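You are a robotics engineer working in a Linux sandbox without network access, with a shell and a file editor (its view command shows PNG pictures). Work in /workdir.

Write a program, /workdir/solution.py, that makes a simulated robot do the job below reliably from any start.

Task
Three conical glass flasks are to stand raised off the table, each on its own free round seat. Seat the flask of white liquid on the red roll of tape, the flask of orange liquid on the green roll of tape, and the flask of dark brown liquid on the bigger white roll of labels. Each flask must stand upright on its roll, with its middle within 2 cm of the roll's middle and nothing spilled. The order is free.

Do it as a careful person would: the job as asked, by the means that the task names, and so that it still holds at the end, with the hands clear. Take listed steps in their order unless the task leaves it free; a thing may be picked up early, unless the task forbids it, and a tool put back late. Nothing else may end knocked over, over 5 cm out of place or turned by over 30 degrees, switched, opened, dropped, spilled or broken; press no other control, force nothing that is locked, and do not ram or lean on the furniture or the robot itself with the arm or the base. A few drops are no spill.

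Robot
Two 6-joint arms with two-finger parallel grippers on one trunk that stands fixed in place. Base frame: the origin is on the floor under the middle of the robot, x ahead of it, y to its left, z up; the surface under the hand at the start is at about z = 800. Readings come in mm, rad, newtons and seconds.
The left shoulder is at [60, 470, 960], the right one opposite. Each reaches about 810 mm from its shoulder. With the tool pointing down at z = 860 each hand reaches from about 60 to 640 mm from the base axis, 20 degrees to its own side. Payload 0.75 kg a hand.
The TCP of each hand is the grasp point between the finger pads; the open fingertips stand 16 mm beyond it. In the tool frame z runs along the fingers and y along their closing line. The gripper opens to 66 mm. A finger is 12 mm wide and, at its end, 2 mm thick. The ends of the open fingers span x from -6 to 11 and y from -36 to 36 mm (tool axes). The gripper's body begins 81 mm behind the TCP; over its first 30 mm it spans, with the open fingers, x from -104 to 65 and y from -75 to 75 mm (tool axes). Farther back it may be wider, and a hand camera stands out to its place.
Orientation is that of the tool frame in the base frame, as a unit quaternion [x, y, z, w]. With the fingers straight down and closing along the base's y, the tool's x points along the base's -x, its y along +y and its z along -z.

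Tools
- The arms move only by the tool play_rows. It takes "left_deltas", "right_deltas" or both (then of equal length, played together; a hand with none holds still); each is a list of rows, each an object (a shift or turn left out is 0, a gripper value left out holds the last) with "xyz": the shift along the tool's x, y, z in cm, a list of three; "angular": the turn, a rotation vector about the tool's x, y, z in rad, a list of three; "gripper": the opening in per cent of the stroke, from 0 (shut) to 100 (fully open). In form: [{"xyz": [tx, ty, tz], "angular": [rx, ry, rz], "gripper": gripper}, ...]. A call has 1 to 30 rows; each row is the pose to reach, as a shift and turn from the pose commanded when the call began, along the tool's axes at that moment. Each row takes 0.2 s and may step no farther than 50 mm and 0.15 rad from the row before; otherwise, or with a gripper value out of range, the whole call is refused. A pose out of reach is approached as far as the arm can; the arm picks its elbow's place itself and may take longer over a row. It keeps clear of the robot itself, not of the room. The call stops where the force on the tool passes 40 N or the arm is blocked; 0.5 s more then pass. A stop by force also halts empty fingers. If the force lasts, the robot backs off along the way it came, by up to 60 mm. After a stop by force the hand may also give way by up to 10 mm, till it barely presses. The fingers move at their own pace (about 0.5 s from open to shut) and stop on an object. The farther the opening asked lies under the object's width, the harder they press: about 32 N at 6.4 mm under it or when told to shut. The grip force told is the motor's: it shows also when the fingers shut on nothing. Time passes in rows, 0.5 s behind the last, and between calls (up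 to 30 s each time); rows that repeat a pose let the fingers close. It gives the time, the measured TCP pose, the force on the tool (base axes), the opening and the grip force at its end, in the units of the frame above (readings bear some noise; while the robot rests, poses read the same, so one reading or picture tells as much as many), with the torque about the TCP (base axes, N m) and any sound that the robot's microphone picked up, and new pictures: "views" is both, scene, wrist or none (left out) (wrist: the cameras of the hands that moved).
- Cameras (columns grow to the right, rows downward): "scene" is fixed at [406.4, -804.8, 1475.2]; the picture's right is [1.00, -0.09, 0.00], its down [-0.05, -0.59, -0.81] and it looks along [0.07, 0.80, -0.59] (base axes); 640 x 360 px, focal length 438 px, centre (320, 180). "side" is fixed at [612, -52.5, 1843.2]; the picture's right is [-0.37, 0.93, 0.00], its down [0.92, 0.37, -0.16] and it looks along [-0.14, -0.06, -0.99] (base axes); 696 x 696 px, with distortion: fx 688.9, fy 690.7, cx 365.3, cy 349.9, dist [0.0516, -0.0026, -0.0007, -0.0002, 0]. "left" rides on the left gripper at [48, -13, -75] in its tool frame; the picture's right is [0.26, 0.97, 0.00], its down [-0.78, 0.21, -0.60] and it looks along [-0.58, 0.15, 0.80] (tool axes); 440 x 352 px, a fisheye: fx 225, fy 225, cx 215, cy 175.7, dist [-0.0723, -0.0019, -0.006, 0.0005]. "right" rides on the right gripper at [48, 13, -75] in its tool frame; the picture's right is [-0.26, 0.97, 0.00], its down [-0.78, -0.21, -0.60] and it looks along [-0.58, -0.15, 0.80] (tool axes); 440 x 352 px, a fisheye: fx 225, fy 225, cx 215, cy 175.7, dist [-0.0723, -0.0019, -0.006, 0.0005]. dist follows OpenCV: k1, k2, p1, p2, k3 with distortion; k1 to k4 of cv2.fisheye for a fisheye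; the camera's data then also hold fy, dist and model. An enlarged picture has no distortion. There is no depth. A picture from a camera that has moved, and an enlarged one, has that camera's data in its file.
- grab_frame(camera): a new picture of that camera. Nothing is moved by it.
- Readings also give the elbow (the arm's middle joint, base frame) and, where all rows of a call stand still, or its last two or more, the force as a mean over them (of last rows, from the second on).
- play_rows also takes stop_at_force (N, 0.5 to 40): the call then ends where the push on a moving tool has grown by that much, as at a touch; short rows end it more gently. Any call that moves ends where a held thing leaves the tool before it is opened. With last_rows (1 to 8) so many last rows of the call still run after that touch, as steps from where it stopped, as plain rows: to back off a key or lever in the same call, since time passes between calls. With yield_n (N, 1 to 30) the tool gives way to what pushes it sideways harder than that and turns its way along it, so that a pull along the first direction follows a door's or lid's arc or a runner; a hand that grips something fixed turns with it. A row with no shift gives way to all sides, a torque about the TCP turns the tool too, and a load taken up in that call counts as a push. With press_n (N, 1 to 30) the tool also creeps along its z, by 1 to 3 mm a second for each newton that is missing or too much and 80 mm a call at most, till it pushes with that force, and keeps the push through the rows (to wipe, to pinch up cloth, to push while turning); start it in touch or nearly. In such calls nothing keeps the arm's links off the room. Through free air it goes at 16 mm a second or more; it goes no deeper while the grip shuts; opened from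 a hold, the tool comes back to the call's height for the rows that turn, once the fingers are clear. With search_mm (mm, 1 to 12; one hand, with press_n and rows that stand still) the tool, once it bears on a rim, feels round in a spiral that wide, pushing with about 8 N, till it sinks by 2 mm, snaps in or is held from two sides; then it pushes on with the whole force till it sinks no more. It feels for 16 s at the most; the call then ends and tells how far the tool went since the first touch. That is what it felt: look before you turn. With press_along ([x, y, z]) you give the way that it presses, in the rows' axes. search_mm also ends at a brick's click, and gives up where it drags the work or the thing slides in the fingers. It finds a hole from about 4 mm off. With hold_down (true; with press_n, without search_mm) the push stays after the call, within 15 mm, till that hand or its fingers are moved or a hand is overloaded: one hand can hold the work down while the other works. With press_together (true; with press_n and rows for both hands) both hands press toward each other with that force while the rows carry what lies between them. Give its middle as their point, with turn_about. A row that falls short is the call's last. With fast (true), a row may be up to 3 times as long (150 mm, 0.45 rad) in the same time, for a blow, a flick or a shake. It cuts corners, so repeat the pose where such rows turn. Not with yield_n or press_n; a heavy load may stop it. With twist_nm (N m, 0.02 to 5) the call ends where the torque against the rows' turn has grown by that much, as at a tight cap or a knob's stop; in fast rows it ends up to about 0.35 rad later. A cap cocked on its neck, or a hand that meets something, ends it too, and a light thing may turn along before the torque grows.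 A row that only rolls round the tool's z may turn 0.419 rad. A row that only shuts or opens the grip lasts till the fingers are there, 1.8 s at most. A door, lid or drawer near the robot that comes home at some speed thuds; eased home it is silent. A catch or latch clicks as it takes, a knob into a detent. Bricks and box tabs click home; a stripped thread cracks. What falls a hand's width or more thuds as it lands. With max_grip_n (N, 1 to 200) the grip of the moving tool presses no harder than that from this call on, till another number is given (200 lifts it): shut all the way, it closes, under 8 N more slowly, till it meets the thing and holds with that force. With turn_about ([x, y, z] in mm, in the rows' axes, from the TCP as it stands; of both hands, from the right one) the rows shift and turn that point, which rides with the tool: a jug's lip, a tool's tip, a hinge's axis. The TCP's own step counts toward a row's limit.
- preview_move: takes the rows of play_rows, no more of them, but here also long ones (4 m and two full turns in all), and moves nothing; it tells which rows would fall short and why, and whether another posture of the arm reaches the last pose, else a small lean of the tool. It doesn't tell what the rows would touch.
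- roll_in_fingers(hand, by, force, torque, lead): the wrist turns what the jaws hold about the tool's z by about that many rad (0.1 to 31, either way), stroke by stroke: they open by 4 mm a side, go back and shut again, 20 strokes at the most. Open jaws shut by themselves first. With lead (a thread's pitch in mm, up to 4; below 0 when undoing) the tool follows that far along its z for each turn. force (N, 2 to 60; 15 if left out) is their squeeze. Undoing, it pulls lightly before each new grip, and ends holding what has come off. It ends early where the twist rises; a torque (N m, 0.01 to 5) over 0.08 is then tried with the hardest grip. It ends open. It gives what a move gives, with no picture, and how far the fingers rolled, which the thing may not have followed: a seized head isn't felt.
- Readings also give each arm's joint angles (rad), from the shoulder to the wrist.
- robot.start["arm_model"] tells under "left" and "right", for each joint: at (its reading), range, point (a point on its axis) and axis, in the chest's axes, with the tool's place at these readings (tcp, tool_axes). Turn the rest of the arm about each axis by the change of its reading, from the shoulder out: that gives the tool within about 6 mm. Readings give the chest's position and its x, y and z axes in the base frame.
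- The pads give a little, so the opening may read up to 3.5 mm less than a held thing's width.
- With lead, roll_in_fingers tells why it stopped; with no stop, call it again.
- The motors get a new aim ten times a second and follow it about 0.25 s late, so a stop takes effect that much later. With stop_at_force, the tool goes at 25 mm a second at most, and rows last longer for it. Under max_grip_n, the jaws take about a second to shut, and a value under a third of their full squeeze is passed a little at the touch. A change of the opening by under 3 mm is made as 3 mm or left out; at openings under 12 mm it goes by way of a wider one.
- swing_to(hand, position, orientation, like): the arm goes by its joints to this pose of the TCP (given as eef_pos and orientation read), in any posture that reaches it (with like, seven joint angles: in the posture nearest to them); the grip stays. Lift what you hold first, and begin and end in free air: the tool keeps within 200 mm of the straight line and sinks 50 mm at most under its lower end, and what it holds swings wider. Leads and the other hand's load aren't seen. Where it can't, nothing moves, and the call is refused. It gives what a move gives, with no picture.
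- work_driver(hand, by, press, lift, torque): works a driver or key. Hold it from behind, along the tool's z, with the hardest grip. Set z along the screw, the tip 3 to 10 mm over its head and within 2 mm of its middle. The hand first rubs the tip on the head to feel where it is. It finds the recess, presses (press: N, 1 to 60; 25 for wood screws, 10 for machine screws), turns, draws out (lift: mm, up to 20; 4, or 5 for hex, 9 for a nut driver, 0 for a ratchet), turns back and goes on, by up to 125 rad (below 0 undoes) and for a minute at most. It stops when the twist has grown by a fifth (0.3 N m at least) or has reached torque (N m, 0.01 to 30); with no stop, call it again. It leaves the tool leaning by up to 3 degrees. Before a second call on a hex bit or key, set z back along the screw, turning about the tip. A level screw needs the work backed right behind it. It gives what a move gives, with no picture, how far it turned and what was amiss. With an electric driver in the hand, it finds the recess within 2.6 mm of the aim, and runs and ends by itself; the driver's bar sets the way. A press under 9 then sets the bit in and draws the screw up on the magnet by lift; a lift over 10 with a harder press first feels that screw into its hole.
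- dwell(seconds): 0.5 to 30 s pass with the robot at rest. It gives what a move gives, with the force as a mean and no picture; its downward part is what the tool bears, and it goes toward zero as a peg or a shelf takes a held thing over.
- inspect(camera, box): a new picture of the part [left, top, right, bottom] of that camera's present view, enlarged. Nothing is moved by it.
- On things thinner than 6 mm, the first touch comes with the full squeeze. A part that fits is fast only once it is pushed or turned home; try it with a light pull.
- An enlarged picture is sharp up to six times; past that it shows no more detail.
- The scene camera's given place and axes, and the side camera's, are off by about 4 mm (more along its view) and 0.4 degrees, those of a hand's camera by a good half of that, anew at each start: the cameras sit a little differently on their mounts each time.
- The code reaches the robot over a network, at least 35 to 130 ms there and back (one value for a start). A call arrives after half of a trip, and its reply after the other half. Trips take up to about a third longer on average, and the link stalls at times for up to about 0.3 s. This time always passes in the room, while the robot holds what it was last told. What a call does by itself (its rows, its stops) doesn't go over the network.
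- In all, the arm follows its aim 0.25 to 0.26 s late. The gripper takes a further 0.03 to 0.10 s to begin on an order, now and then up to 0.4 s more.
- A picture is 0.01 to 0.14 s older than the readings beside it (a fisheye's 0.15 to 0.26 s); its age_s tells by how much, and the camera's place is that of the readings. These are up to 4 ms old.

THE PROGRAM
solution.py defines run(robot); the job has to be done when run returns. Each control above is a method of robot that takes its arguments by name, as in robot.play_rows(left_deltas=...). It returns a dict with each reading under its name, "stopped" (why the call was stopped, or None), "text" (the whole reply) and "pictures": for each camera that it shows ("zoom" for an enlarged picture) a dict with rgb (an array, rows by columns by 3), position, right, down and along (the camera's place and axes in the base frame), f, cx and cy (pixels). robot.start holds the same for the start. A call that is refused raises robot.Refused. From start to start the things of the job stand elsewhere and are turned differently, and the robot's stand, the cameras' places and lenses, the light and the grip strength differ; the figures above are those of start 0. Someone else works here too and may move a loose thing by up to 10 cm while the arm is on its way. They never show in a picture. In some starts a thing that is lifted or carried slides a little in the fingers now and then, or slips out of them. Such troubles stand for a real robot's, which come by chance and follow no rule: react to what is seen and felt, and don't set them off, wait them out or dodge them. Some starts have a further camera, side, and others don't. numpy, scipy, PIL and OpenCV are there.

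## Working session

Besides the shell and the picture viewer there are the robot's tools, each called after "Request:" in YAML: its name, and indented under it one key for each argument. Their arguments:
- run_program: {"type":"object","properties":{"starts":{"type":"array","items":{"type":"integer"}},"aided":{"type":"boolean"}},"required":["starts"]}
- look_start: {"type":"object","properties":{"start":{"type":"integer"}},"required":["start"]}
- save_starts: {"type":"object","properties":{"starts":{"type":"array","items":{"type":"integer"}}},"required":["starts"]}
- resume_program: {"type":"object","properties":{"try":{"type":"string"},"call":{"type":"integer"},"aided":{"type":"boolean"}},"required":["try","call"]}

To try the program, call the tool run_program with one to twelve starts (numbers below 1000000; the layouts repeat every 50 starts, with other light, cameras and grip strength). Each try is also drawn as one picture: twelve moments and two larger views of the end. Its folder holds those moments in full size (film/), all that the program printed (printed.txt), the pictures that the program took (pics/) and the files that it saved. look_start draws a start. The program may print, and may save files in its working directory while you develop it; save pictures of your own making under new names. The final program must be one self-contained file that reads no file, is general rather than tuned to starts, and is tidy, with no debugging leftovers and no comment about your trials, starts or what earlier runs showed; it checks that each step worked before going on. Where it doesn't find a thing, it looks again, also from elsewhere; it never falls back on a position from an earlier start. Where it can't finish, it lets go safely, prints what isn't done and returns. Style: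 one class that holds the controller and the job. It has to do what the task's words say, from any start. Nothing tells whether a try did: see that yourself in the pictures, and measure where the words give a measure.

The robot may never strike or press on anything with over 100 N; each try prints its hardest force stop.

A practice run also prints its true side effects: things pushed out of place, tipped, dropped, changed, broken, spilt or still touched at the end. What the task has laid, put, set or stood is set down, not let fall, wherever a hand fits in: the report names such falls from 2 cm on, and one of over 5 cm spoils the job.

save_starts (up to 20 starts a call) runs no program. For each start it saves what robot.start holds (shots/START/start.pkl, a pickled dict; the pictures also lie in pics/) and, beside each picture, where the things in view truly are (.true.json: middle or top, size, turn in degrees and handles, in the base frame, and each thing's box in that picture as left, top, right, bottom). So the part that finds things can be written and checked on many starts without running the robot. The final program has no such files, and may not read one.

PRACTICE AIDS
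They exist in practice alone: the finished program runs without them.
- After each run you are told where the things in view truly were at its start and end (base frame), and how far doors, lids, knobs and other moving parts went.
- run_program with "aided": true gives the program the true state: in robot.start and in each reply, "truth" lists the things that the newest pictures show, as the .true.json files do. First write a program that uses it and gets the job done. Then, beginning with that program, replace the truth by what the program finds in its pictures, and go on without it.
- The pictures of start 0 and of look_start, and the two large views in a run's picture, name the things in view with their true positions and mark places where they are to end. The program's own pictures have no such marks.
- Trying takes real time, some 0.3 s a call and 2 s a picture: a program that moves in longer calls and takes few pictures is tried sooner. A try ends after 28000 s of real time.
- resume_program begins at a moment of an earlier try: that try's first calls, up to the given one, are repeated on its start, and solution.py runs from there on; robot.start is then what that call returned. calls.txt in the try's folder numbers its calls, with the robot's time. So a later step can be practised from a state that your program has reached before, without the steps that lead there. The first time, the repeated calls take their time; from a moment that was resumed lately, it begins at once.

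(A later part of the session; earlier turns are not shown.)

Request:
run_program:
  starts: [36,1,16,21,44,5,29,9]
  aided: true

```text
start 36: the program ran to its end; ended at 388 s after 425 calls; force stops 0; side effects: conical flask is still touched; picture: runs/030_start36/film.png
truly, at the start (base frame, mm): conical flask middle [420.0, 150.0, 872.0], turned 180.0 degrees; insulating tape middle [598.0, 193.0, 809.0], turned -108.0 degrees; conical flask middle [420.0, 0.0, 872.0], turned 180.0 degrees; insulating tape middle [584.0, 56.0, 809.0], turned 144.0 degrees; conical flask middle [420.0, -150.0, 872.0], turned 180.0 degrees; label roll middle [531.0, -62.0, 820.0], turned 0.0 degrees
truly, at the end (base frame, mm): conical flask middle [601.0, 174.0, 891.0], turned -164.0 degrees; conical flask middle [627.0, 46.0, 891.0], turned -177.0 degrees; insulating tape middle [627.0, 49.0, 809.0], turned 145.0 degrees; conical flask middle [532.0, -67.0, 912.0], turned -167.0 degrees; label roll middle [531.0, -63.0, 820.0], turned 0.0 degrees; glass beaker middle [750.0, 0.0, 850.0], turned 180.0 degrees; cross screwdriver middle [550.0, -500.0, 815.0], turned -170.0 degrees; pliers middle [550.0, -428.0, 808.0], turned -5.0 degrees
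5] tilt 0 t 194.5 tcp [519.5  84.1 948.8] dist 165 held orange
  ** SLID orange [-28.7  -0.1  -6.8] t 194.5
Setback of the right hand: the flask has slid in the fingers
  ** regrip begins orange off 57 z -2 tilt 10 w 30.9 gf 32.2 slide 15.3 t 195.7
  ** grip 2 orange off 59 z -2 tilt 8 w 31.5 gf 3.9 slide 15.1 t 199.4
  ** MOVED green [598.   49.  799.5] -> [609.   46.  799.5] tilt 0 t 200.7 tcp [559.   66.6 951.4] dist 158 held orange
  ** MOVED green [609.   46.  799.5] -> [623.   46.  800.5] tilt 0 t 202.4 tcp [558.8  66.4 942.3] dist 153 held orange
  ** grip 200 orange off 86 z -12 tilt 13 w 29.4 gf 32.1 slide 15.1 t 203.4
  ** INJECT slip at the lift
  ** SLID orange [-12.    0.2   3.1] t 203.4
  ** SLID orange [ 5.8  0.7 17.6] t 205.8
  ** regrip ends orange off 80 z -16 tilt 3 w 33.8 gf 32.3 slide 11.7 t 205.8
Setback of the right hand: the flask has slid in the fingers
  ** INJECT slip dark to 0 row -1 t 284.4
  ** SLID dark [-20.7  -0.7  11. ] t 286.6
Setback of the left hand: the flask has slid in the fingers
  ** regrip begins dark off 5 z 4 tilt 5 w 35.4 gf 31.7 slide 22.4 t 287.8
  ** grip 2 dark off 5 z 3 tilt 5 w 35.8 gf 3.4 slide 16.9 t 291.5
  ** STOP 293.7 stopped in row 1 (left hand): the held thing left the tool; the commanded pose is now the measured one [('stopped in row 1 (left hand)', 'the held thing left the tool; the commanded pose is now the measured one')]
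  ** grip 200 dark off 2 z 1 tilt 0 w 33.9 gf 30.3 slide 16.9 t 294.7
  ** INJECT slip at the lift
  ** regrip ends dark off 2 z 1 tilt 0 w 33.9 gf 30.3 slide 2.1 t 294.7
Setback of the left hand: stopped in row 1 (left hand): the held thing left the tool; the commanded pose is now the measured one
Setback of the left hand: the hand does not get to its place
Setback of the left hand: the fingers have not opened
Setback of the left hand: the fingers have not opened
Setback of the left hand: the fingers have not opened
Setback of the right hand: the flask of dark brown liquid is not where it was
Setback of the right hand: the flask of dark brown liquid is not where it was
Setback of the right hand: the flask of dark brown liquid is not where it was
Setback of the right hand: the flask of dark brown liquid is not where it was
Setback of the right hand: the flask of dark brown liquid is not where it was
Not done: the flask of dark brown liquid is not seated on the label roll.
RESULT white: 4 (est 2) z 19 tilt 0; orange: 3 (est 1) z 19 tilt 0; dark: 4 (est 3) z 40 tilt 0; t 388.1

start 1: the program ran to its end; ended at 359 s after 375 calls; force stops 0; side effects: insulating tape was pushed out of place; roll was pushed out of place; picture: runs/030_start1/film.png
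truly, at the start (base frame, mm): conical flask middle [420.0, 150.0, 872.0], turned 180.0 degrees; insulating tape middle [470.0, 267.0, 809.0], turned 112.0 degrees; conical flask middle [420.0, 0.0, 872.0], turned 180.0 degrees; insulating tape middle [581.0, 24.0, 809.0], turned -67.0 degrees; conical flask middle [420.0, -150.0, 872.0], turned 180.0 degrees; label roll middle [551.0, -288.0, 820.0], turned -76.0 degrees
truly, at the end (base frame, mm): conical flask middle [513.0, 392.0, 891.0], turned -115.0 degrees; insulating tape middle [514.0, 388.0, 809.0], turned 89.0 degrees; conical flask middle [587.0, 36.0, 891.0], turned -167.0 degrees; conical flask middle [536.0, -242.0, 881.0], turned 158.0 degrees; label roll middle [550.0, -350.0, 820.0], turned -76.0 degrees; cross screwdriver middle [550.0, -500.0, 815.0], turned -170.0 degrees; pliers middle [550.0, -428.0, 808.0], turned -5.0 degrees
 row 2 (left hand)', 'the held thing left the tool; the commanded pose is now the measured one')]
  ** grip 200 orange off 51 z 0 tilt 3 w 32.6 gf 31.8 slide 22.5 t 131.4
  ** regrip ends orange off 51 z 0 tilt 3 w 32.6 gf 31.8 slide 4.0 t 131.4
Setback of the left hand: stopped in row 2 (left hand): the held thing left the tool; the commanded pose is now the measured one
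  ** INJECT slip dark to 41 row -1 t 230.0
  ** SLID dark [-19.7  -1.4  12.2] t 232.3
Setback of the right hand: the flask has slid in the fingers
  ** regrip begins dark off 49 z 4 tilt 6 w 34.9 gf 33.3 slide 24.2 t 233.6
  ** grip 2 dark off 46 z 2 tilt 3 w 35.2 gf 3.0 slide 23.9 t 237.8
  ** STOP 239.6 stopped in row 2 (right hand): the held thing left the tool; the commanded pose is now the measured one [('stopped in row 2 (right hand)', 'the held thing left the tool; the commanded pose is now the measured one')]
  ** grip 200 dark off 43 z 1 tilt 0 w 32.3 gf 32.1 slide 23.9 t 240.6
  ** INJECT slip at the lift
  ** regrip ends dark off 43 z 1 tilt 0 w 32.3 gf 32.1 slide 2.2 t 240.6
Setback of the right hand: stopped in row 2 (right hand): the held thing left the tool; the commanded pose is now the measured one
  ** MOVED label [ 551. -288.  800.] -> [ 551. -285.  806.] tilt 9 t 250.8 tcp [ 554.6 -252.9  982.5] dist 186 held dark
  ** MOVED label [ 551. -285.  806.] -> [ 551. -289.  800.] tilt 0 t 252.2 tcp [ 551.6 -203.1  974.6] dist 187 held dark
  ** MOVED label [ 551. -289.  800.] -> [ 549. -301.  800.] tilt 0 t 253.5 tcp [ 552.1 -187.3  959.9] dist 190 held dark
  ** MOVED label [ 549. -304.  800.] -> [ 548. -317.  800.] tilt 0 t 256.0 tcp [ 550.8 -196.   955. ] dist 189 held dark
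  ** MOVED label [ 548. -317.  800.] -> [ 548. -329.  800.] tilt 0 t 258.6 tcp [ 552.6 -199.6  945. ] dist 187 held dark
  ** MOVED label [ 548. -329.  800.] -> [ 549. -349.  800.] tilt 0 t 259.4 tcp [ 553.  -204.6  939.9] dist 187 held dark
Setback of the right hand: the flask of dark brown liquid is not where it was
Setback of the right hand: the flask of dark brown liquid is not where it was
Setback of the right hand: the flask of dark brown liquid is not where it was
Setback of the right hand: the flask of dark brown liquid is not where it was
Setback of the right hand: the flask of dark brown liquid is not where it was
Not done: the flask of dark brown liquid is not seated on the label roll.
RESULT white: 4 (est 1) z 19 tilt 0; orange: 2 (est 3) z 19 tilt 0; dark: 109 (est 72) z 9 tilt 29; t 358.4

start 16: the program ran to its end; ended at 410 s after 443 calls; force stops 1, the hardest at 42 N; side effects: insulating tape was pushed out of place; picture: runs/030_start16/film.png
truly, at the start (base frame, mm): conical flask middle [420.0, 100.0, 872.0], turned 180.0 degrees; insulating tape middle [544.0, 30.0, 809.0], turned 91.0 degrees; conical flask middle [420.0, -50.0, 872.0], turned 180.0 degrees; insulating tape middle [551.0, -70.0, 809.0], turned -45.0 degrees; conical flask middle [420.0, -200.0, 872.0], turned 180.0 degrees; label roll middle [590.0, -345.0, 820.0], turned -88.0 degrees; pliers middle [550.0, -478.0, 808.0], turned -5.0 degrees; cross screwdriver middle [550.0, -550.0, 815.0], turned -170.0 degrees
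truly, at the end (base frame, mm): conical flask middle [523.0, 10.0, 880.0], turned -159.0 degrees; insulating tape middle [595.0, -11.0, 809.0], turned 107.0 degrees; conical flask middle [472.0, -115.0, 872.0], turned 170.0 degrees; insulating tape middle [561.0, -64.0, 809.0], turned -50.0 degrees; conical flask middle [589.0, -349.0, 912.0], turned 144.0 degrees; label roll middle [590.0, -345.0, 820.0], turned -88.0 degrees; pliers middle [550.0, -478.0, 808.0], turned -5.0 degrees; cross screwdriver middle [550.0, -550.0, 815.0], turned -170.0 degrees; sponge middle [450.0, 840.0, 816.0]
.7 gf 23.6 slide 21.3 t 249.2
  ** regrip ends white off 56 z -1 tilt 6 w 30.7 gf 23.6 slide -1.6 t 249.2
Setback of the right hand: stopped in row 2 (right hand): the held thing left the tool; the commanded pose is now the measured one
  ** SLID white [ -4.    1.6 -10.1] t 250.6
  ** STOP 255.8 stopped in row 5 (right hand): the held thing left the tool; the commanded pose is now the measured one [('stopped in row 5 (right hand)', 'the held thing left the tool; the commanded pose is now the measured one')]
Setback of the right hand: stopped in row 5 (right hand): the held thing left the tool; the commanded pose is now the measured one
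  ** SLID white [ 1.6 -2.5  8.1] t 288.0
  ** MOVED red [547.   22.  799.5] -> [564.   20.  799.5] tilt 0 t 300.1 tcp [509.2  49.5 969.6] dist 176 held white
  ** STOP 300.1 stopped in row 1 (right hand): the held thing left the tool; the commanded pose is now the measured one [('stopped in row 1 (right hand)', 'the held thing left the tool; the commanded pose is now the measured one')]
Setback of the right hand: stopped in row 1 (right hand): the held thing left the tool; the commanded pose is now the measured one
  ** MOVED white [498.  47. 809.] -> [528.  31. 809.] tilt 24 t 329.0 tcp [478.   46.4 957.9] dist 150 held None
  ** MOVED red [564.   20.  799.5] -> [591.   -8.  800.5] tilt 0 t 329.0 tcp [478.   46.4 957.9] dist 182 held None
  ** STOP 333.5 stopped in row 1 (left hand): the force on the tool passed its limit at 42 N (the readings are from after the stop); the commanded pose is now the measured one [('stopped in row 1 (left hand)', 'the force on the tool passed its limit at 42 N (the readings are from after the stop); the commanded pose is now the measured one')]
Setback of the left hand: stopped in row 1 (left hand): the force on the tool passed its limit at 42 N (the readings are from after the stop); the commanded pose is now the measured one
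  ** MOVED white [528.  34. 809.] -> [523.  10. 808.] tilt 20 t 336.1 tcp [526.7  44.2 946.4] dist 138 held None
Setback of the left hand: the flask of white liquid is not where it was
Setback of the left hand: the flask of white liquid is not where it was
Setback of the left hand: the flask of white liquid is not where it was
Not done: the flask of white liquid is not seated on the red tape.
Not done: the flask of orange liquid is not seated on the green tape.
RESULT white: 75 (est 52) z 8 tilt 20; orange: 103 (est 101) z 0 tilt 0; dark: 4 (est 7) z 40 tilt 0; t 409.4

start 21: the program ran to its end; ended at 670 s after 534 calls; force stops 1, the hardest at 47 N; side effects: conical flask tipped; spilled 19 ml or g; insulating tape was pushed out of place; insulating tape was pushed out of place; something was spilt; picture: runs/030_start21/film.png
truly, at the start (base frame, mm): conical flask middle [470.0, 100.0, 872.0], turned -180.0 degrees; insulating tape middle [649.0, 42.0, 809.0], turned -93.0 degrees; conical flask middle [470.0, -50.0, 872.0], turned -180.0 degrees; insulating tape middle [642.0, -86.0, 809.0], turned -159.0 degrees; conical flask middle [470.0, -200.0, 872.0], turned -180.0 degrees; label roll middle [628.0, -205.0, 820.0], turned 109.0 degrees
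truly, at the end (base frame, mm): conical flask middle [646.0, 51.0, 872.0], turned 175.0 degrees; insulating tape middle [670.0, -19.0, 809.0], turned -88.0 degrees; conical flask middle [613.0, -44.0, 830.0], turned -127.0 degrees; insulating tape middle [700.0, -143.0, 809.0], turned -172.0 degrees; conical flask middle [629.0, -206.0, 912.0], turned -176.0 degrees; label roll middle [628.0, -205.0, 820.0], turned 109.0 degrees; pliers middle [600.0, -478.0, 808.0], turned -5.0 degrees; cross screwdriver middle [600.0, -550.0, 815.0], turned -170.0 degrees; sponge middle [500.0, 840.0, 816.0]
re it was
  ** MOVED white [648.  99. 809.] -> [632.  92. 809.] tilt 22 t 285.2 tcp [637.7  60.4 922.4] dist 120 held None
  ** MOVED white [632.  92. 809.] -> [625.  89. 809.] tilt 21 t 290.0 tcp [587.5  75.1 934.2] dist 134 held None
  ** MAP JUMP white [625.8  66.8 819. ] -> [638.3  68.2 800. ] err [ 13.3 -20.8  -9. ] t 333.9
Setback of the left hand: the flask of white liquid has moved
Setback of the left hand: the flask of white liquid is not where it was
  ** MOVED white [628.  89. 809.] -> [653.  72. 807.] tilt 13 t 446.1 tcp [603.3  75.1 959.2] dist 153 held None
  ** MOVED red [658.   24.  799.5] -> [667.  -10.  799.5] tilt 0 t 446.1 tcp [603.3  75.1 959.2] dist 176 held None
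  ** STOP 451.4 stopped in row 2 (left hand): the force on the tool passed its limit at 47 N (the readings are from after the stop); the commanded pose is now the measured one [('stopped in row 2 (left hand)', 'the force on the tool passed its limit at 47 N (the readings are from after the stop); the commanded pose is now the measured one')]
Setback of the left hand: stopped in row 2 (left hand): the force on the tool passed its limit at 47 N (the readings are from after the stop); the commanded pose is now the measured one
  ** MOVED white [654.  71. 807.] -> [646.  51. 800.] tilt 0 t 453.9 tcp [642.3  60.8 949.7] dist 144 held None
  ** MOVED red [668.  -12.  799.5] -> [670.  -19.  799.5] tilt 0 t 453.9 tcp [642.3  60.8 949.7] dist 169 held None
  ** INJECT slip dark to 41 row -1 t 523.0
  ** SLID dark [-20.4  -0.1   5.5] t 525.1
Setback of the right hand: the flask has slid in the fingers
  ** regrip begins dark off 46 z 2 tilt 3 w 32.8 gf 30.6 slide 22.1 t 526.3
  ** grip 2 dark off 45 z 1 tilt 1 w 33.2 gf 4.1 slide 21.2 t 529.9
  ** STOP 531.8 stopped in row 2 (right hand): the held thing left the tool; the commanded pose is now the measured one [('stopped in row 2 (right hand)', 'the held thing left the tool; the commanded pose is now the measured one')]
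  ** grip 200 dark off 43 z 1 tilt 0 w 30.4 gf 29.3 slide 21.2 t 532.8
  ** regrip ends dark off 43 z 1 tilt 0 w 30.4 gf 29.3 slide -3.6 t 532.8
Setback of the right hand: stopped in row 2 (right hand): the held thing left the tool; the commanded pose is now the measured one
Not done: the flask of white liquid is not seated on the red tape.
Not done: the flask of orange liquid is not seated on the green tape.
RESULT white: 74 (est 74) z 0 tilt 0; orange: 132 (est 123) z -42 tilt 99; dark: 1 (est 2) z 40 tilt 0; t 669.6

start 44: the program ran to its end; ended at 391 s after 364 calls; force stops 0; side effects: conical flask tipped; spilled 47 ml or g; insulating tape was pushed out of place; insulating tape was pushed out of place; something was spilt; picture: runs/030_start44/film.png
truly, at the start (base frame, mm): conical flask middle [420.0, 50.0, 872.0], turned -180.0 degrees; insulating tape middle [555.0, 153.0, 809.0], turned -111.0 degrees; conical flask middle [420.0, -100.0, 872.0], turned -180.0 degrees; insulating tape middle [613.0, -4.0, 809.0], turned 57.0 degrees; conical flask middle [420.0, -250.0, 872.0], turned -180.0 degrees; label roll middle [706.0, -251.0, 820.0], turned -133.0 degrees; pliers middle [550.0, -528.0, 808.0], turned -5.0 degrees
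truly, at the end (base frame, mm): conical flask middle [542.0, 123.0, 830.0], turned 162.0 degrees; insulating tape middle [582.0, 287.0, 809.0], turned -135.0 degrees; conical flask middle [629.0, -41.0, 872.0], turned 177.0 degrees; insulating tape middle [634.0, 59.0, 809.0], turned 57.0 degrees; conical flask middle [707.0, -248.0, 912.0], turned -161.0 degrees; label roll middle [706.0, -251.0, 820.0], turned -133.0 degrees; pliers middle [550.0, -528.0, 808.0], turned -5.0 degrees; sponge middle [450.0, 790.0, 816.0]; cross screwdriver middle [550.0, -600.0, 815.0], turned -170.0 degrees; tongs middle [645.0, 615.0, 815.0], turned -175.0 degrees
0.6  -4.1] t 139.6
Setback of the right hand: the flask has slid in the fingers
  ** regrip begins orange off 56 z -1 tilt 5 w 31.8 gf 32.0 slide 18.0 t 140.8
  ** grip 2 orange off 56 z -1 tilt 5 w 32.4 gf 3.3 slide 18.3 t 144.7
  ** MOVED green [613.   12.  800.5] -> [614.   28.  800.5] tilt 0 t 145.8 tcp [603.  -30.1 960.3] dist 166 held orange
  ** grip 200 orange off 69 z -7 tilt 17 w 31.8 gf 29.8 slide 18.3 t 146.8
  ** SLID orange [-10.8   2.3  -1.6] t 146.8
  ** regrip ends orange off 69 z -7 tilt 17 w 31.8 gf 29.8 slide 9.6 t 146.8
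Setback of the right hand: the flask has slid in the fingers
  ** regrip begins orange off 69 z -7 tilt 17 w 31.8 gf 29.4 slide 9.9 t 148.4
  ** grip 2 orange off 70 z -8 tilt 18 w 32.5 gf 3.5 slide 7.9 t 152.2
  ** MOVED green [615.   33.  800.5] -> [617.   40.  799.5] tilt 0 t 153.7 tcp [602.  -32.3 940.6] dist 155 held orange
  ** grip 200 orange off 76 z -10 tilt 21 w 32.5 gf 29.6 slide 7.9 t 154.7
  ** INJECT slip at the lift
  ** MOVED green [617.   40.  799.5] -> [634.   59.  799.5] tilt 0 t 157.0 tcp [601.5 -33.1 935.7] dist 155 held orange
  ** regrip ends orange off 110 z -11 tilt 11 w 30.4 gf 32.0 slide 11.9 t 157.0
Setback of the right hand: the flask has slid in the fingers
  ** regrip begins orange off 110 z -10 tilt 11 w 30.4 gf 32.3 slide 12.0 t 158.3
  ** regrip ends orange off 110 z -13 tilt 11 w 30.4 gf 32.1 slide 12.0 t 159.6
Setback of the right hand: nothing bears the flask
  ** INJECT slip dark to 0 row 0 t 239.0
  ** SLID dark [-16.1   0.5  -0.7] t 241.5
Setback of the right hand: the flask has slid in the fingers
  ** regrip begins dark off 9 z 1 tilt 2 w 31.8 gf 32.0 slide 11.8 t 242.8
  ** grip 2 dark off 9 z 1 tilt 1 w 32.2 gf 3.3 slide 11.8 t 246.7
  ** STOP 249.4 stopped in row 1 (right hand): the held thing left the tool; the commanded pose is now the measured one [('stopped in row 1 (right hand)', 'the held thing left the tool; the commanded pose is now the measured one')]
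  ** grip 200 dark off 9 z 1 tilt 1 w 30.1 gf 31.0 slide 11.8 t 250.4
  ** regrip ends dark off 9 z 1 tilt 1 w 30.1 gf 31.0 slide -7.9 t 250.4
Setback of the right hand: stopped in row 1 (right hand): the held thing left the tool; the commanded pose is now the measured one
Not done: the flask of white liquid is not seated on the red tape.
Not done: the flask of orange liquid is not seated on the green tape.
RESULT white: 169 (est 228) z -42 tilt 99; orange: 100 (est 100) z 0 tilt 0; dark: 3 (est 4) z 40 tilt 0; t 391.0

start 5: the program ran to its end; ended at 366 s after 355 calls; force stops 0; side effects: conical flask tipped; spilled 59 ml or g; conical flask was dropped, not set down; something was spilt; picture: runs/030_start5/film.png
truly, at the start (base frame, mm): conical flask middle [420.0, 200.0, 872.0], turned 180.0 degrees; insulating tape middle [520.0, 122.0, 809.0], turned 39.0 degrees; conical flask middle [420.0, 50.0, 872.0], turned 180.0 degrees; insulating tape middle [568.0, 33.0, 809.0], turned -179.0 degrees; conical flask middle [420.0, -100.0, 872.0], turned 180.0 degrees; label roll middle [524.0, -74.0, 820.0], turned 101.0 degrees
truly, at the end (base frame, mm): conical flask middle [500.0, 168.0, 872.0], turned 118.0 degrees; insulating tape middle [533.0, 101.0, 809.0], turned 41.0 degrees; conical flask middle [522.0, 23.0, 880.0], turned -170.0 degrees; insulating tape middle [601.0, 40.0, 809.0], turned -176.0 degrees; conical flask middle [361.0, -82.0, 829.0], turned -48.0 degrees; label roll middle [524.0, -74.0, 820.0], turned 100.0 degrees; cross screwdriver middle [550.0, -450.0, 815.0], turned -170.0 degrees; pliers middle [550.0, -378.0, 808.0], turned -5.0 degrees
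. ] err [11.   5.6 -8. ] t 191.7
  ** MAP JUMP orange [532.   32.6 800. ] -> [544.7  22.8 819. ] err [23.7 -4.2 11. ] t 193.4
  ** MAP JUMP orange [544.7  22.8 819. ] -> [532.   32.6 800. ] err [11.   5.6 -8. ] t 197.1
Setback of the left hand: the things do not stay in place
  ** MAP JUMP orange [532.1  32.6 800. ] -> [544.6  22.8 819. ] err [23.6 -4.2 11. ] t 234.3
  ** INJECT slip white to 36 row -1 t 242.9
  ** MOVED red [520.  122.  799.5] -> [533.  101.  799.5] tilt 0 t 245.2 tcp [473.9 186.6 952.4] dist 172 held white
Setback of the left hand: the fingers do not hold the neck
  ** INJECT slip dark to 41 row -1 t 285.0
  ** SLID dark [-17.1  -1.1   3.1] t 287.4
Setback of the left hand: the flask has slid in the fingers
  ** regrip begins dark off 50 z 4 tilt 6 w 33.8 gf 27.0 slide 16.4 t 288.8
  ** grip 2 dark off 50 z 3 tilt 5 w 33.8 gf 3.0 slide 13.6 t 292.8
  ** STOP 295.2 stopped in row 1 (left hand): the held thing left the tool; the commanded pose is now the measured one [('stopped in row 1 (left hand)', 'the held thing left the tool; the commanded pose is now the measured one')]
  ** grip 200 dark off 49 z 3 tilt 4 w 31.7 gf 27.7 slide 13.6 t 296.2
  ** INJECT slip at the lift
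  ** regrip ends dark off 49 z 3 tilt 4 w 31.7 gf 27.7 slide -3.2 t 296.2
Setback of the left hand: stopped in row 1 (left hand): the held thing left the tool; the commanded pose is now the measured one
Setback of the left hand: the hand does not get to its place
  ** SLID dark [-23.5  -0.2   6. ] t 306.2
  ** regrip begins dark off 53 z 1 tilt 4 w 32.8 gf 27.1 slide 21.2 t 306.2
  ** grip 2 dark off 57 z -1 tilt 11 w 32.8 gf 3.7 slide 17.6 t 310.8
  ** STOP 313.2 stopped in row 3 (left hand): the held thing left the tool; the commanded pose is now the measured one [('stopped in row 3 (left hand)', 'the held thing left the tool; the commanded pose is now the measured one')]
  ** grip 200 dark off 163 z -83 tilt 100 w 0.0 gf 21.5 slide 17.6 t 314.2
  ** regrip ends dark off 163 z -83 tilt 100 w 0.0 gf 21.5 slide 11.6 t 314.2
Setback of the left hand: stopped in row 3 (left hand): the held thing left the tool; the commanded pose is now the measured one
Not done: the flask of white liquid is not seated on the red tape.
Not done: the flask of orange liquid is not seated on the green tape.
Not done: the flask of dark brown liquid is not seated on the label roll.
RESULT white: 75 (est 79) z 0 tilt 0; orange: 81 (est 61) z 8 tilt 17; dark: 163 (est 53) z -43 tilt 100; t 365.8

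start 29: the program ran to its end; ended at 452 s after 424 calls; force stops 0; side effects: conical flask tipped; spilled 18 ml or g; something was spilt; picture: runs/030_start29/film.png
truly, at the start (base frame, mm): conical flask middle [420.0, 150.0, 872.0], turned 180.0 degrees; insulating tape middle [664.0, 161.0, 809.0], turned -35.0 degrees; conical flask middle [420.0, 0.0, 872.0], turned 180.0 degrees; insulating tape middle [539.0, 93.0, 809.0], turned 27.0 degrees; conical flask middle [420.0, -150.0, 872.0], turned 180.0 degrees; label roll middle [608.0, -130.0, 820.0], turned 23.0 degrees
truly, at the end (base frame, mm): conical flask middle [634.0, 306.0, 830.0], turned -167.0 degrees; insulating tape middle [663.0, 157.0, 809.0], turned -34.0 degrees; conical flask middle [538.0, 109.0, 891.0], turned -155.0 degrees; insulating tape middle [542.0, 106.0, 809.0], turned 25.0 degrees; conical flask middle [609.0, -131.0, 912.0], turned 178.0 degrees; label roll middle [608.0, -130.0, 820.0], turned 23.0 degrees; cross screwdriver middle [550.0, -500.0, 815.0], turned -170.0 degrees; pliers middle [550.0, -428.0, 808.0], turned -5.0 degrees
  ** INJECT slip white to 37 row 0 t 36.8
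  ** SLID white [-23.4   0.4  13.8] t 39.5
Setback of the left hand: the flask has slid in the fingers
  ** regrip begins white off 38 z 1 tilt 0 w 35.5 gf 33.1 slide 23.8 t 40.7
  ** grip 2 white off 36 z 1 tilt 1 w 36.0 gf 4.0 slide 23.5 t 44.5
  ** STOP 46.4 stopped in row 2 (left hand): the held thing left the tool; the commanded pose is now the measured one [('stopped in row 2 (left hand)', 'the held thing left the tool; the commanded pose is now the measured one')]
  ** grip 200 white off 36 z 0 tilt 1 w 33.6 gf 30.9 slide 23.5 t 47.4
  ** INJECT slip at the lift
  ** regrip ends white off 36 z 0 tilt 1 w 33.6 gf 30.9 slide 1.8 t 47.4
Setback of the left hand: stopped in row 2 (left hand): the held thing left the tool; the commanded pose is now the measured one
Setback of the left hand: nothing bears the flask
  ** INJECT slip orange to 37 row -1 t 135.7
  ** MOVED green [539.   93.  799.5] -> [541.  106.  799.5] tilt 0 t 137.8 tcp [529.1  28.4 959.7] dist 173 held orange
  ** SLID orange [-21.    0.3   9.5] t 137.8
Setback of the left hand: the flask has slid in the fingers
  ** regrip begins orange off 49 z 1 tilt 1 w 33.4 gf 33.3 slide 19.1 t 139.0
  ** grip 2 orange off 50 z 1 tilt 1 w 33.6 gf 4.5 slide 19.1 t 142.8
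  ** STOP 144.9 stopped in row 2 (left hand): the held thing left the tool; the commanded pose is now the measured one [('stopped in row 2 (left hand)', 'the held thing left the tool; the commanded pose is now the measured one')]
  ** grip 200 orange off 51 z 1 tilt 1 w 31.9 gf 30.3 slide 19.1 t 145.9
  ** regrip ends orange off 51 z 1 tilt 1 w 31.9 gf 30.3 slide 4.4 t 145.9
Setback of the left hand: stopped in row 2 (left hand): the held thing left the tool; the commanded pose is now the measured one
  ** INJECT slip dark to 41 row -1 t 308.3
  ** SLID dark [-15.8   0.7   5.8] t 310.4
Setback of the right hand: the flask has slid in the fingers
  ** regrip begins dark off 41 z 2 tilt 2 w 32.4 gf 32.8 slide 14.4 t 311.6
  ** grip 2 dark off 40 z 1 tilt 1 w 32.6 gf 3.8 slide 14.4 t 315.3
  ** grip 200 dark off 39 z 6 tilt 0 w 30.7 gf 32.5 slide 14.4 t 320.1
  ** INJECT slip at the lift
  ** SLID dark [-10.2  -0.3   6.5] t 322.3
  ** regrip ends dark off 38 z 2 tilt 1 w 32.2 gf 33.3 slide 7.9 t 322.3
Not done: the flask of white liquid is not seated on the red tape.
RESULT white: 152 (est 92) z -42 tilt 99; orange: 5 (est 3) z 19 tilt 0; dark: 1 (est 3) z 40 tilt 0; t 452.3

start 9: the program ran to its end; ended at 399 s after 466 calls; force stops 0; side effects: conical flask tipped; spilled 58 ml or g; something was spilt; picture: runs/030_start9/film.png
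truly, at the start (base frame, mm): conical flask middle [420.0, 150.0, 872.0], turned 180.0 degrees; insulating tape middle [598.0, 256.0, 809.0], turned -145.0 degrees; conical flask middle [420.0, 0.0, 872.0], turned 180.0 degrees; insulating tape middle [656.0, 61.0, 809.0], turned 76.0 degrees; conical flask middle [420.0, -150.0, 872.0], turned 180.0 degrees; label roll middle [649.0, -216.0, 820.0], turned -147.0 degrees
truly, at the end (base frame, mm): conical flask middle [597.0, 265.0, 891.0], turned -140.0 degrees; conical flask middle [665.0, 74.0, 891.0], turned 178.0 degrees; insulating tape middle [660.0, 69.0, 809.0], turned 72.0 degrees; conical flask middle [588.0, -49.0, 830.0], turned -154.0 degrees; label roll middle [650.0, -216.0, 820.0], turned -147.0 degrees; cross screwdriver middle [550.0, -500.0, 815.0], turned -170.0 degrees; pliers middle [550.0, -428.0, 808.0], turned -5.0 degrees
p begins orange off 45 z 1 tilt 1 w 32.5 gf 32.8 slide 22.5 t 168.8
  ** grip 2 orange off 44 z 0 tilt 1 w 32.9 gf 3.4 slide 21.5 t 174.4
  ** STOP 176.3 stopped in row 2 (left hand): the held thing left the tool; the commanded pose is now the measured one [('stopped in row 2 (left hand)', 'the held thing left the tool; the commanded pose is now the measured one')]
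  ** grip 200 orange off 45 z 1 tilt 0 w 31.0 gf 32.3 slide 21.5 t 177.2
  ** regrip ends orange off 45 z 1 tilt 0 w 31.0 gf 32.3 slide 3.7 t 177.2
Setback of the left hand: stopped in row 2 (left hand): the held thing left the tool; the commanded pose is now the measured one
  ** SLID dark [-17.7  -0.3   4.6] t 257.9
Setback of the right hand: the flask has slid in the fingers
  ** INJECT slip dark to 0 row 0 t 294.1
  ** SLID dark [-24.5  -1.4  17.2] t 296.5
Setback of the right hand: the flask has slid in the fingers
  ** regrip begins dark off 4 z 1 tilt 0 w 32.5 gf 32.6 slide 27.0 t 297.7
  ** SLID dark [ 4.5  1.8 -9.3] t 300.1
  ** grip 2 dark off 4 z 1 tilt 0 w 32.9 gf 3.9 slide 18.5 t 301.1
  ** STOP 303.0 stopped in row 2 (right hand): the held thing left the tool; the commanded pose is now the measured one [('stopped in row 2 (right hand)', 'the held thing left the tool; the commanded pose is now the measured one')]
  ** grip 200 dark off 4 z 1 tilt 0 w 31.0 gf 32.0 slide 18.5 t 303.9
  ** regrip ends dark off 4 z 1 tilt 0 w 31.0 gf 32.0 slide 1.9 t 303.9
Setback of the right hand: stopped in row 2 (right hand): the held thing left the tool; the commanded pose is now the measured one
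  ** STOP 308.2 stopped in row 7 (right hand): the held thing left the tool; the commanded pose is now the measured one [('stopped in row 7 (right hand)', 'the held thing left the tool; the commanded pose is now the measured one')]
Setback of the right hand: stopped in row 7 (right hand): the held thing left the tool; the commanded pose is now the measured one
Setback of the right hand: the flask of dark brown liquid is not where it was
Setback of the right hand: the flask of dark brown liquid is not where it was
Setback of the right hand: the flask of dark brown liquid is not where it was
Setback of the right hand: the flask of dark brown liquid is not where it was
Setback of the right hand: the fingers do not hold the neck
Not done: the flask of dark brown liquid is not seated on the label roll.
RESULT white: 3 (est 4) z 19 tilt 0; orange: 7 (est 4) z 19 tilt 0; dark: 178 (est 33) z -42 tilt 99; t 398.7
```

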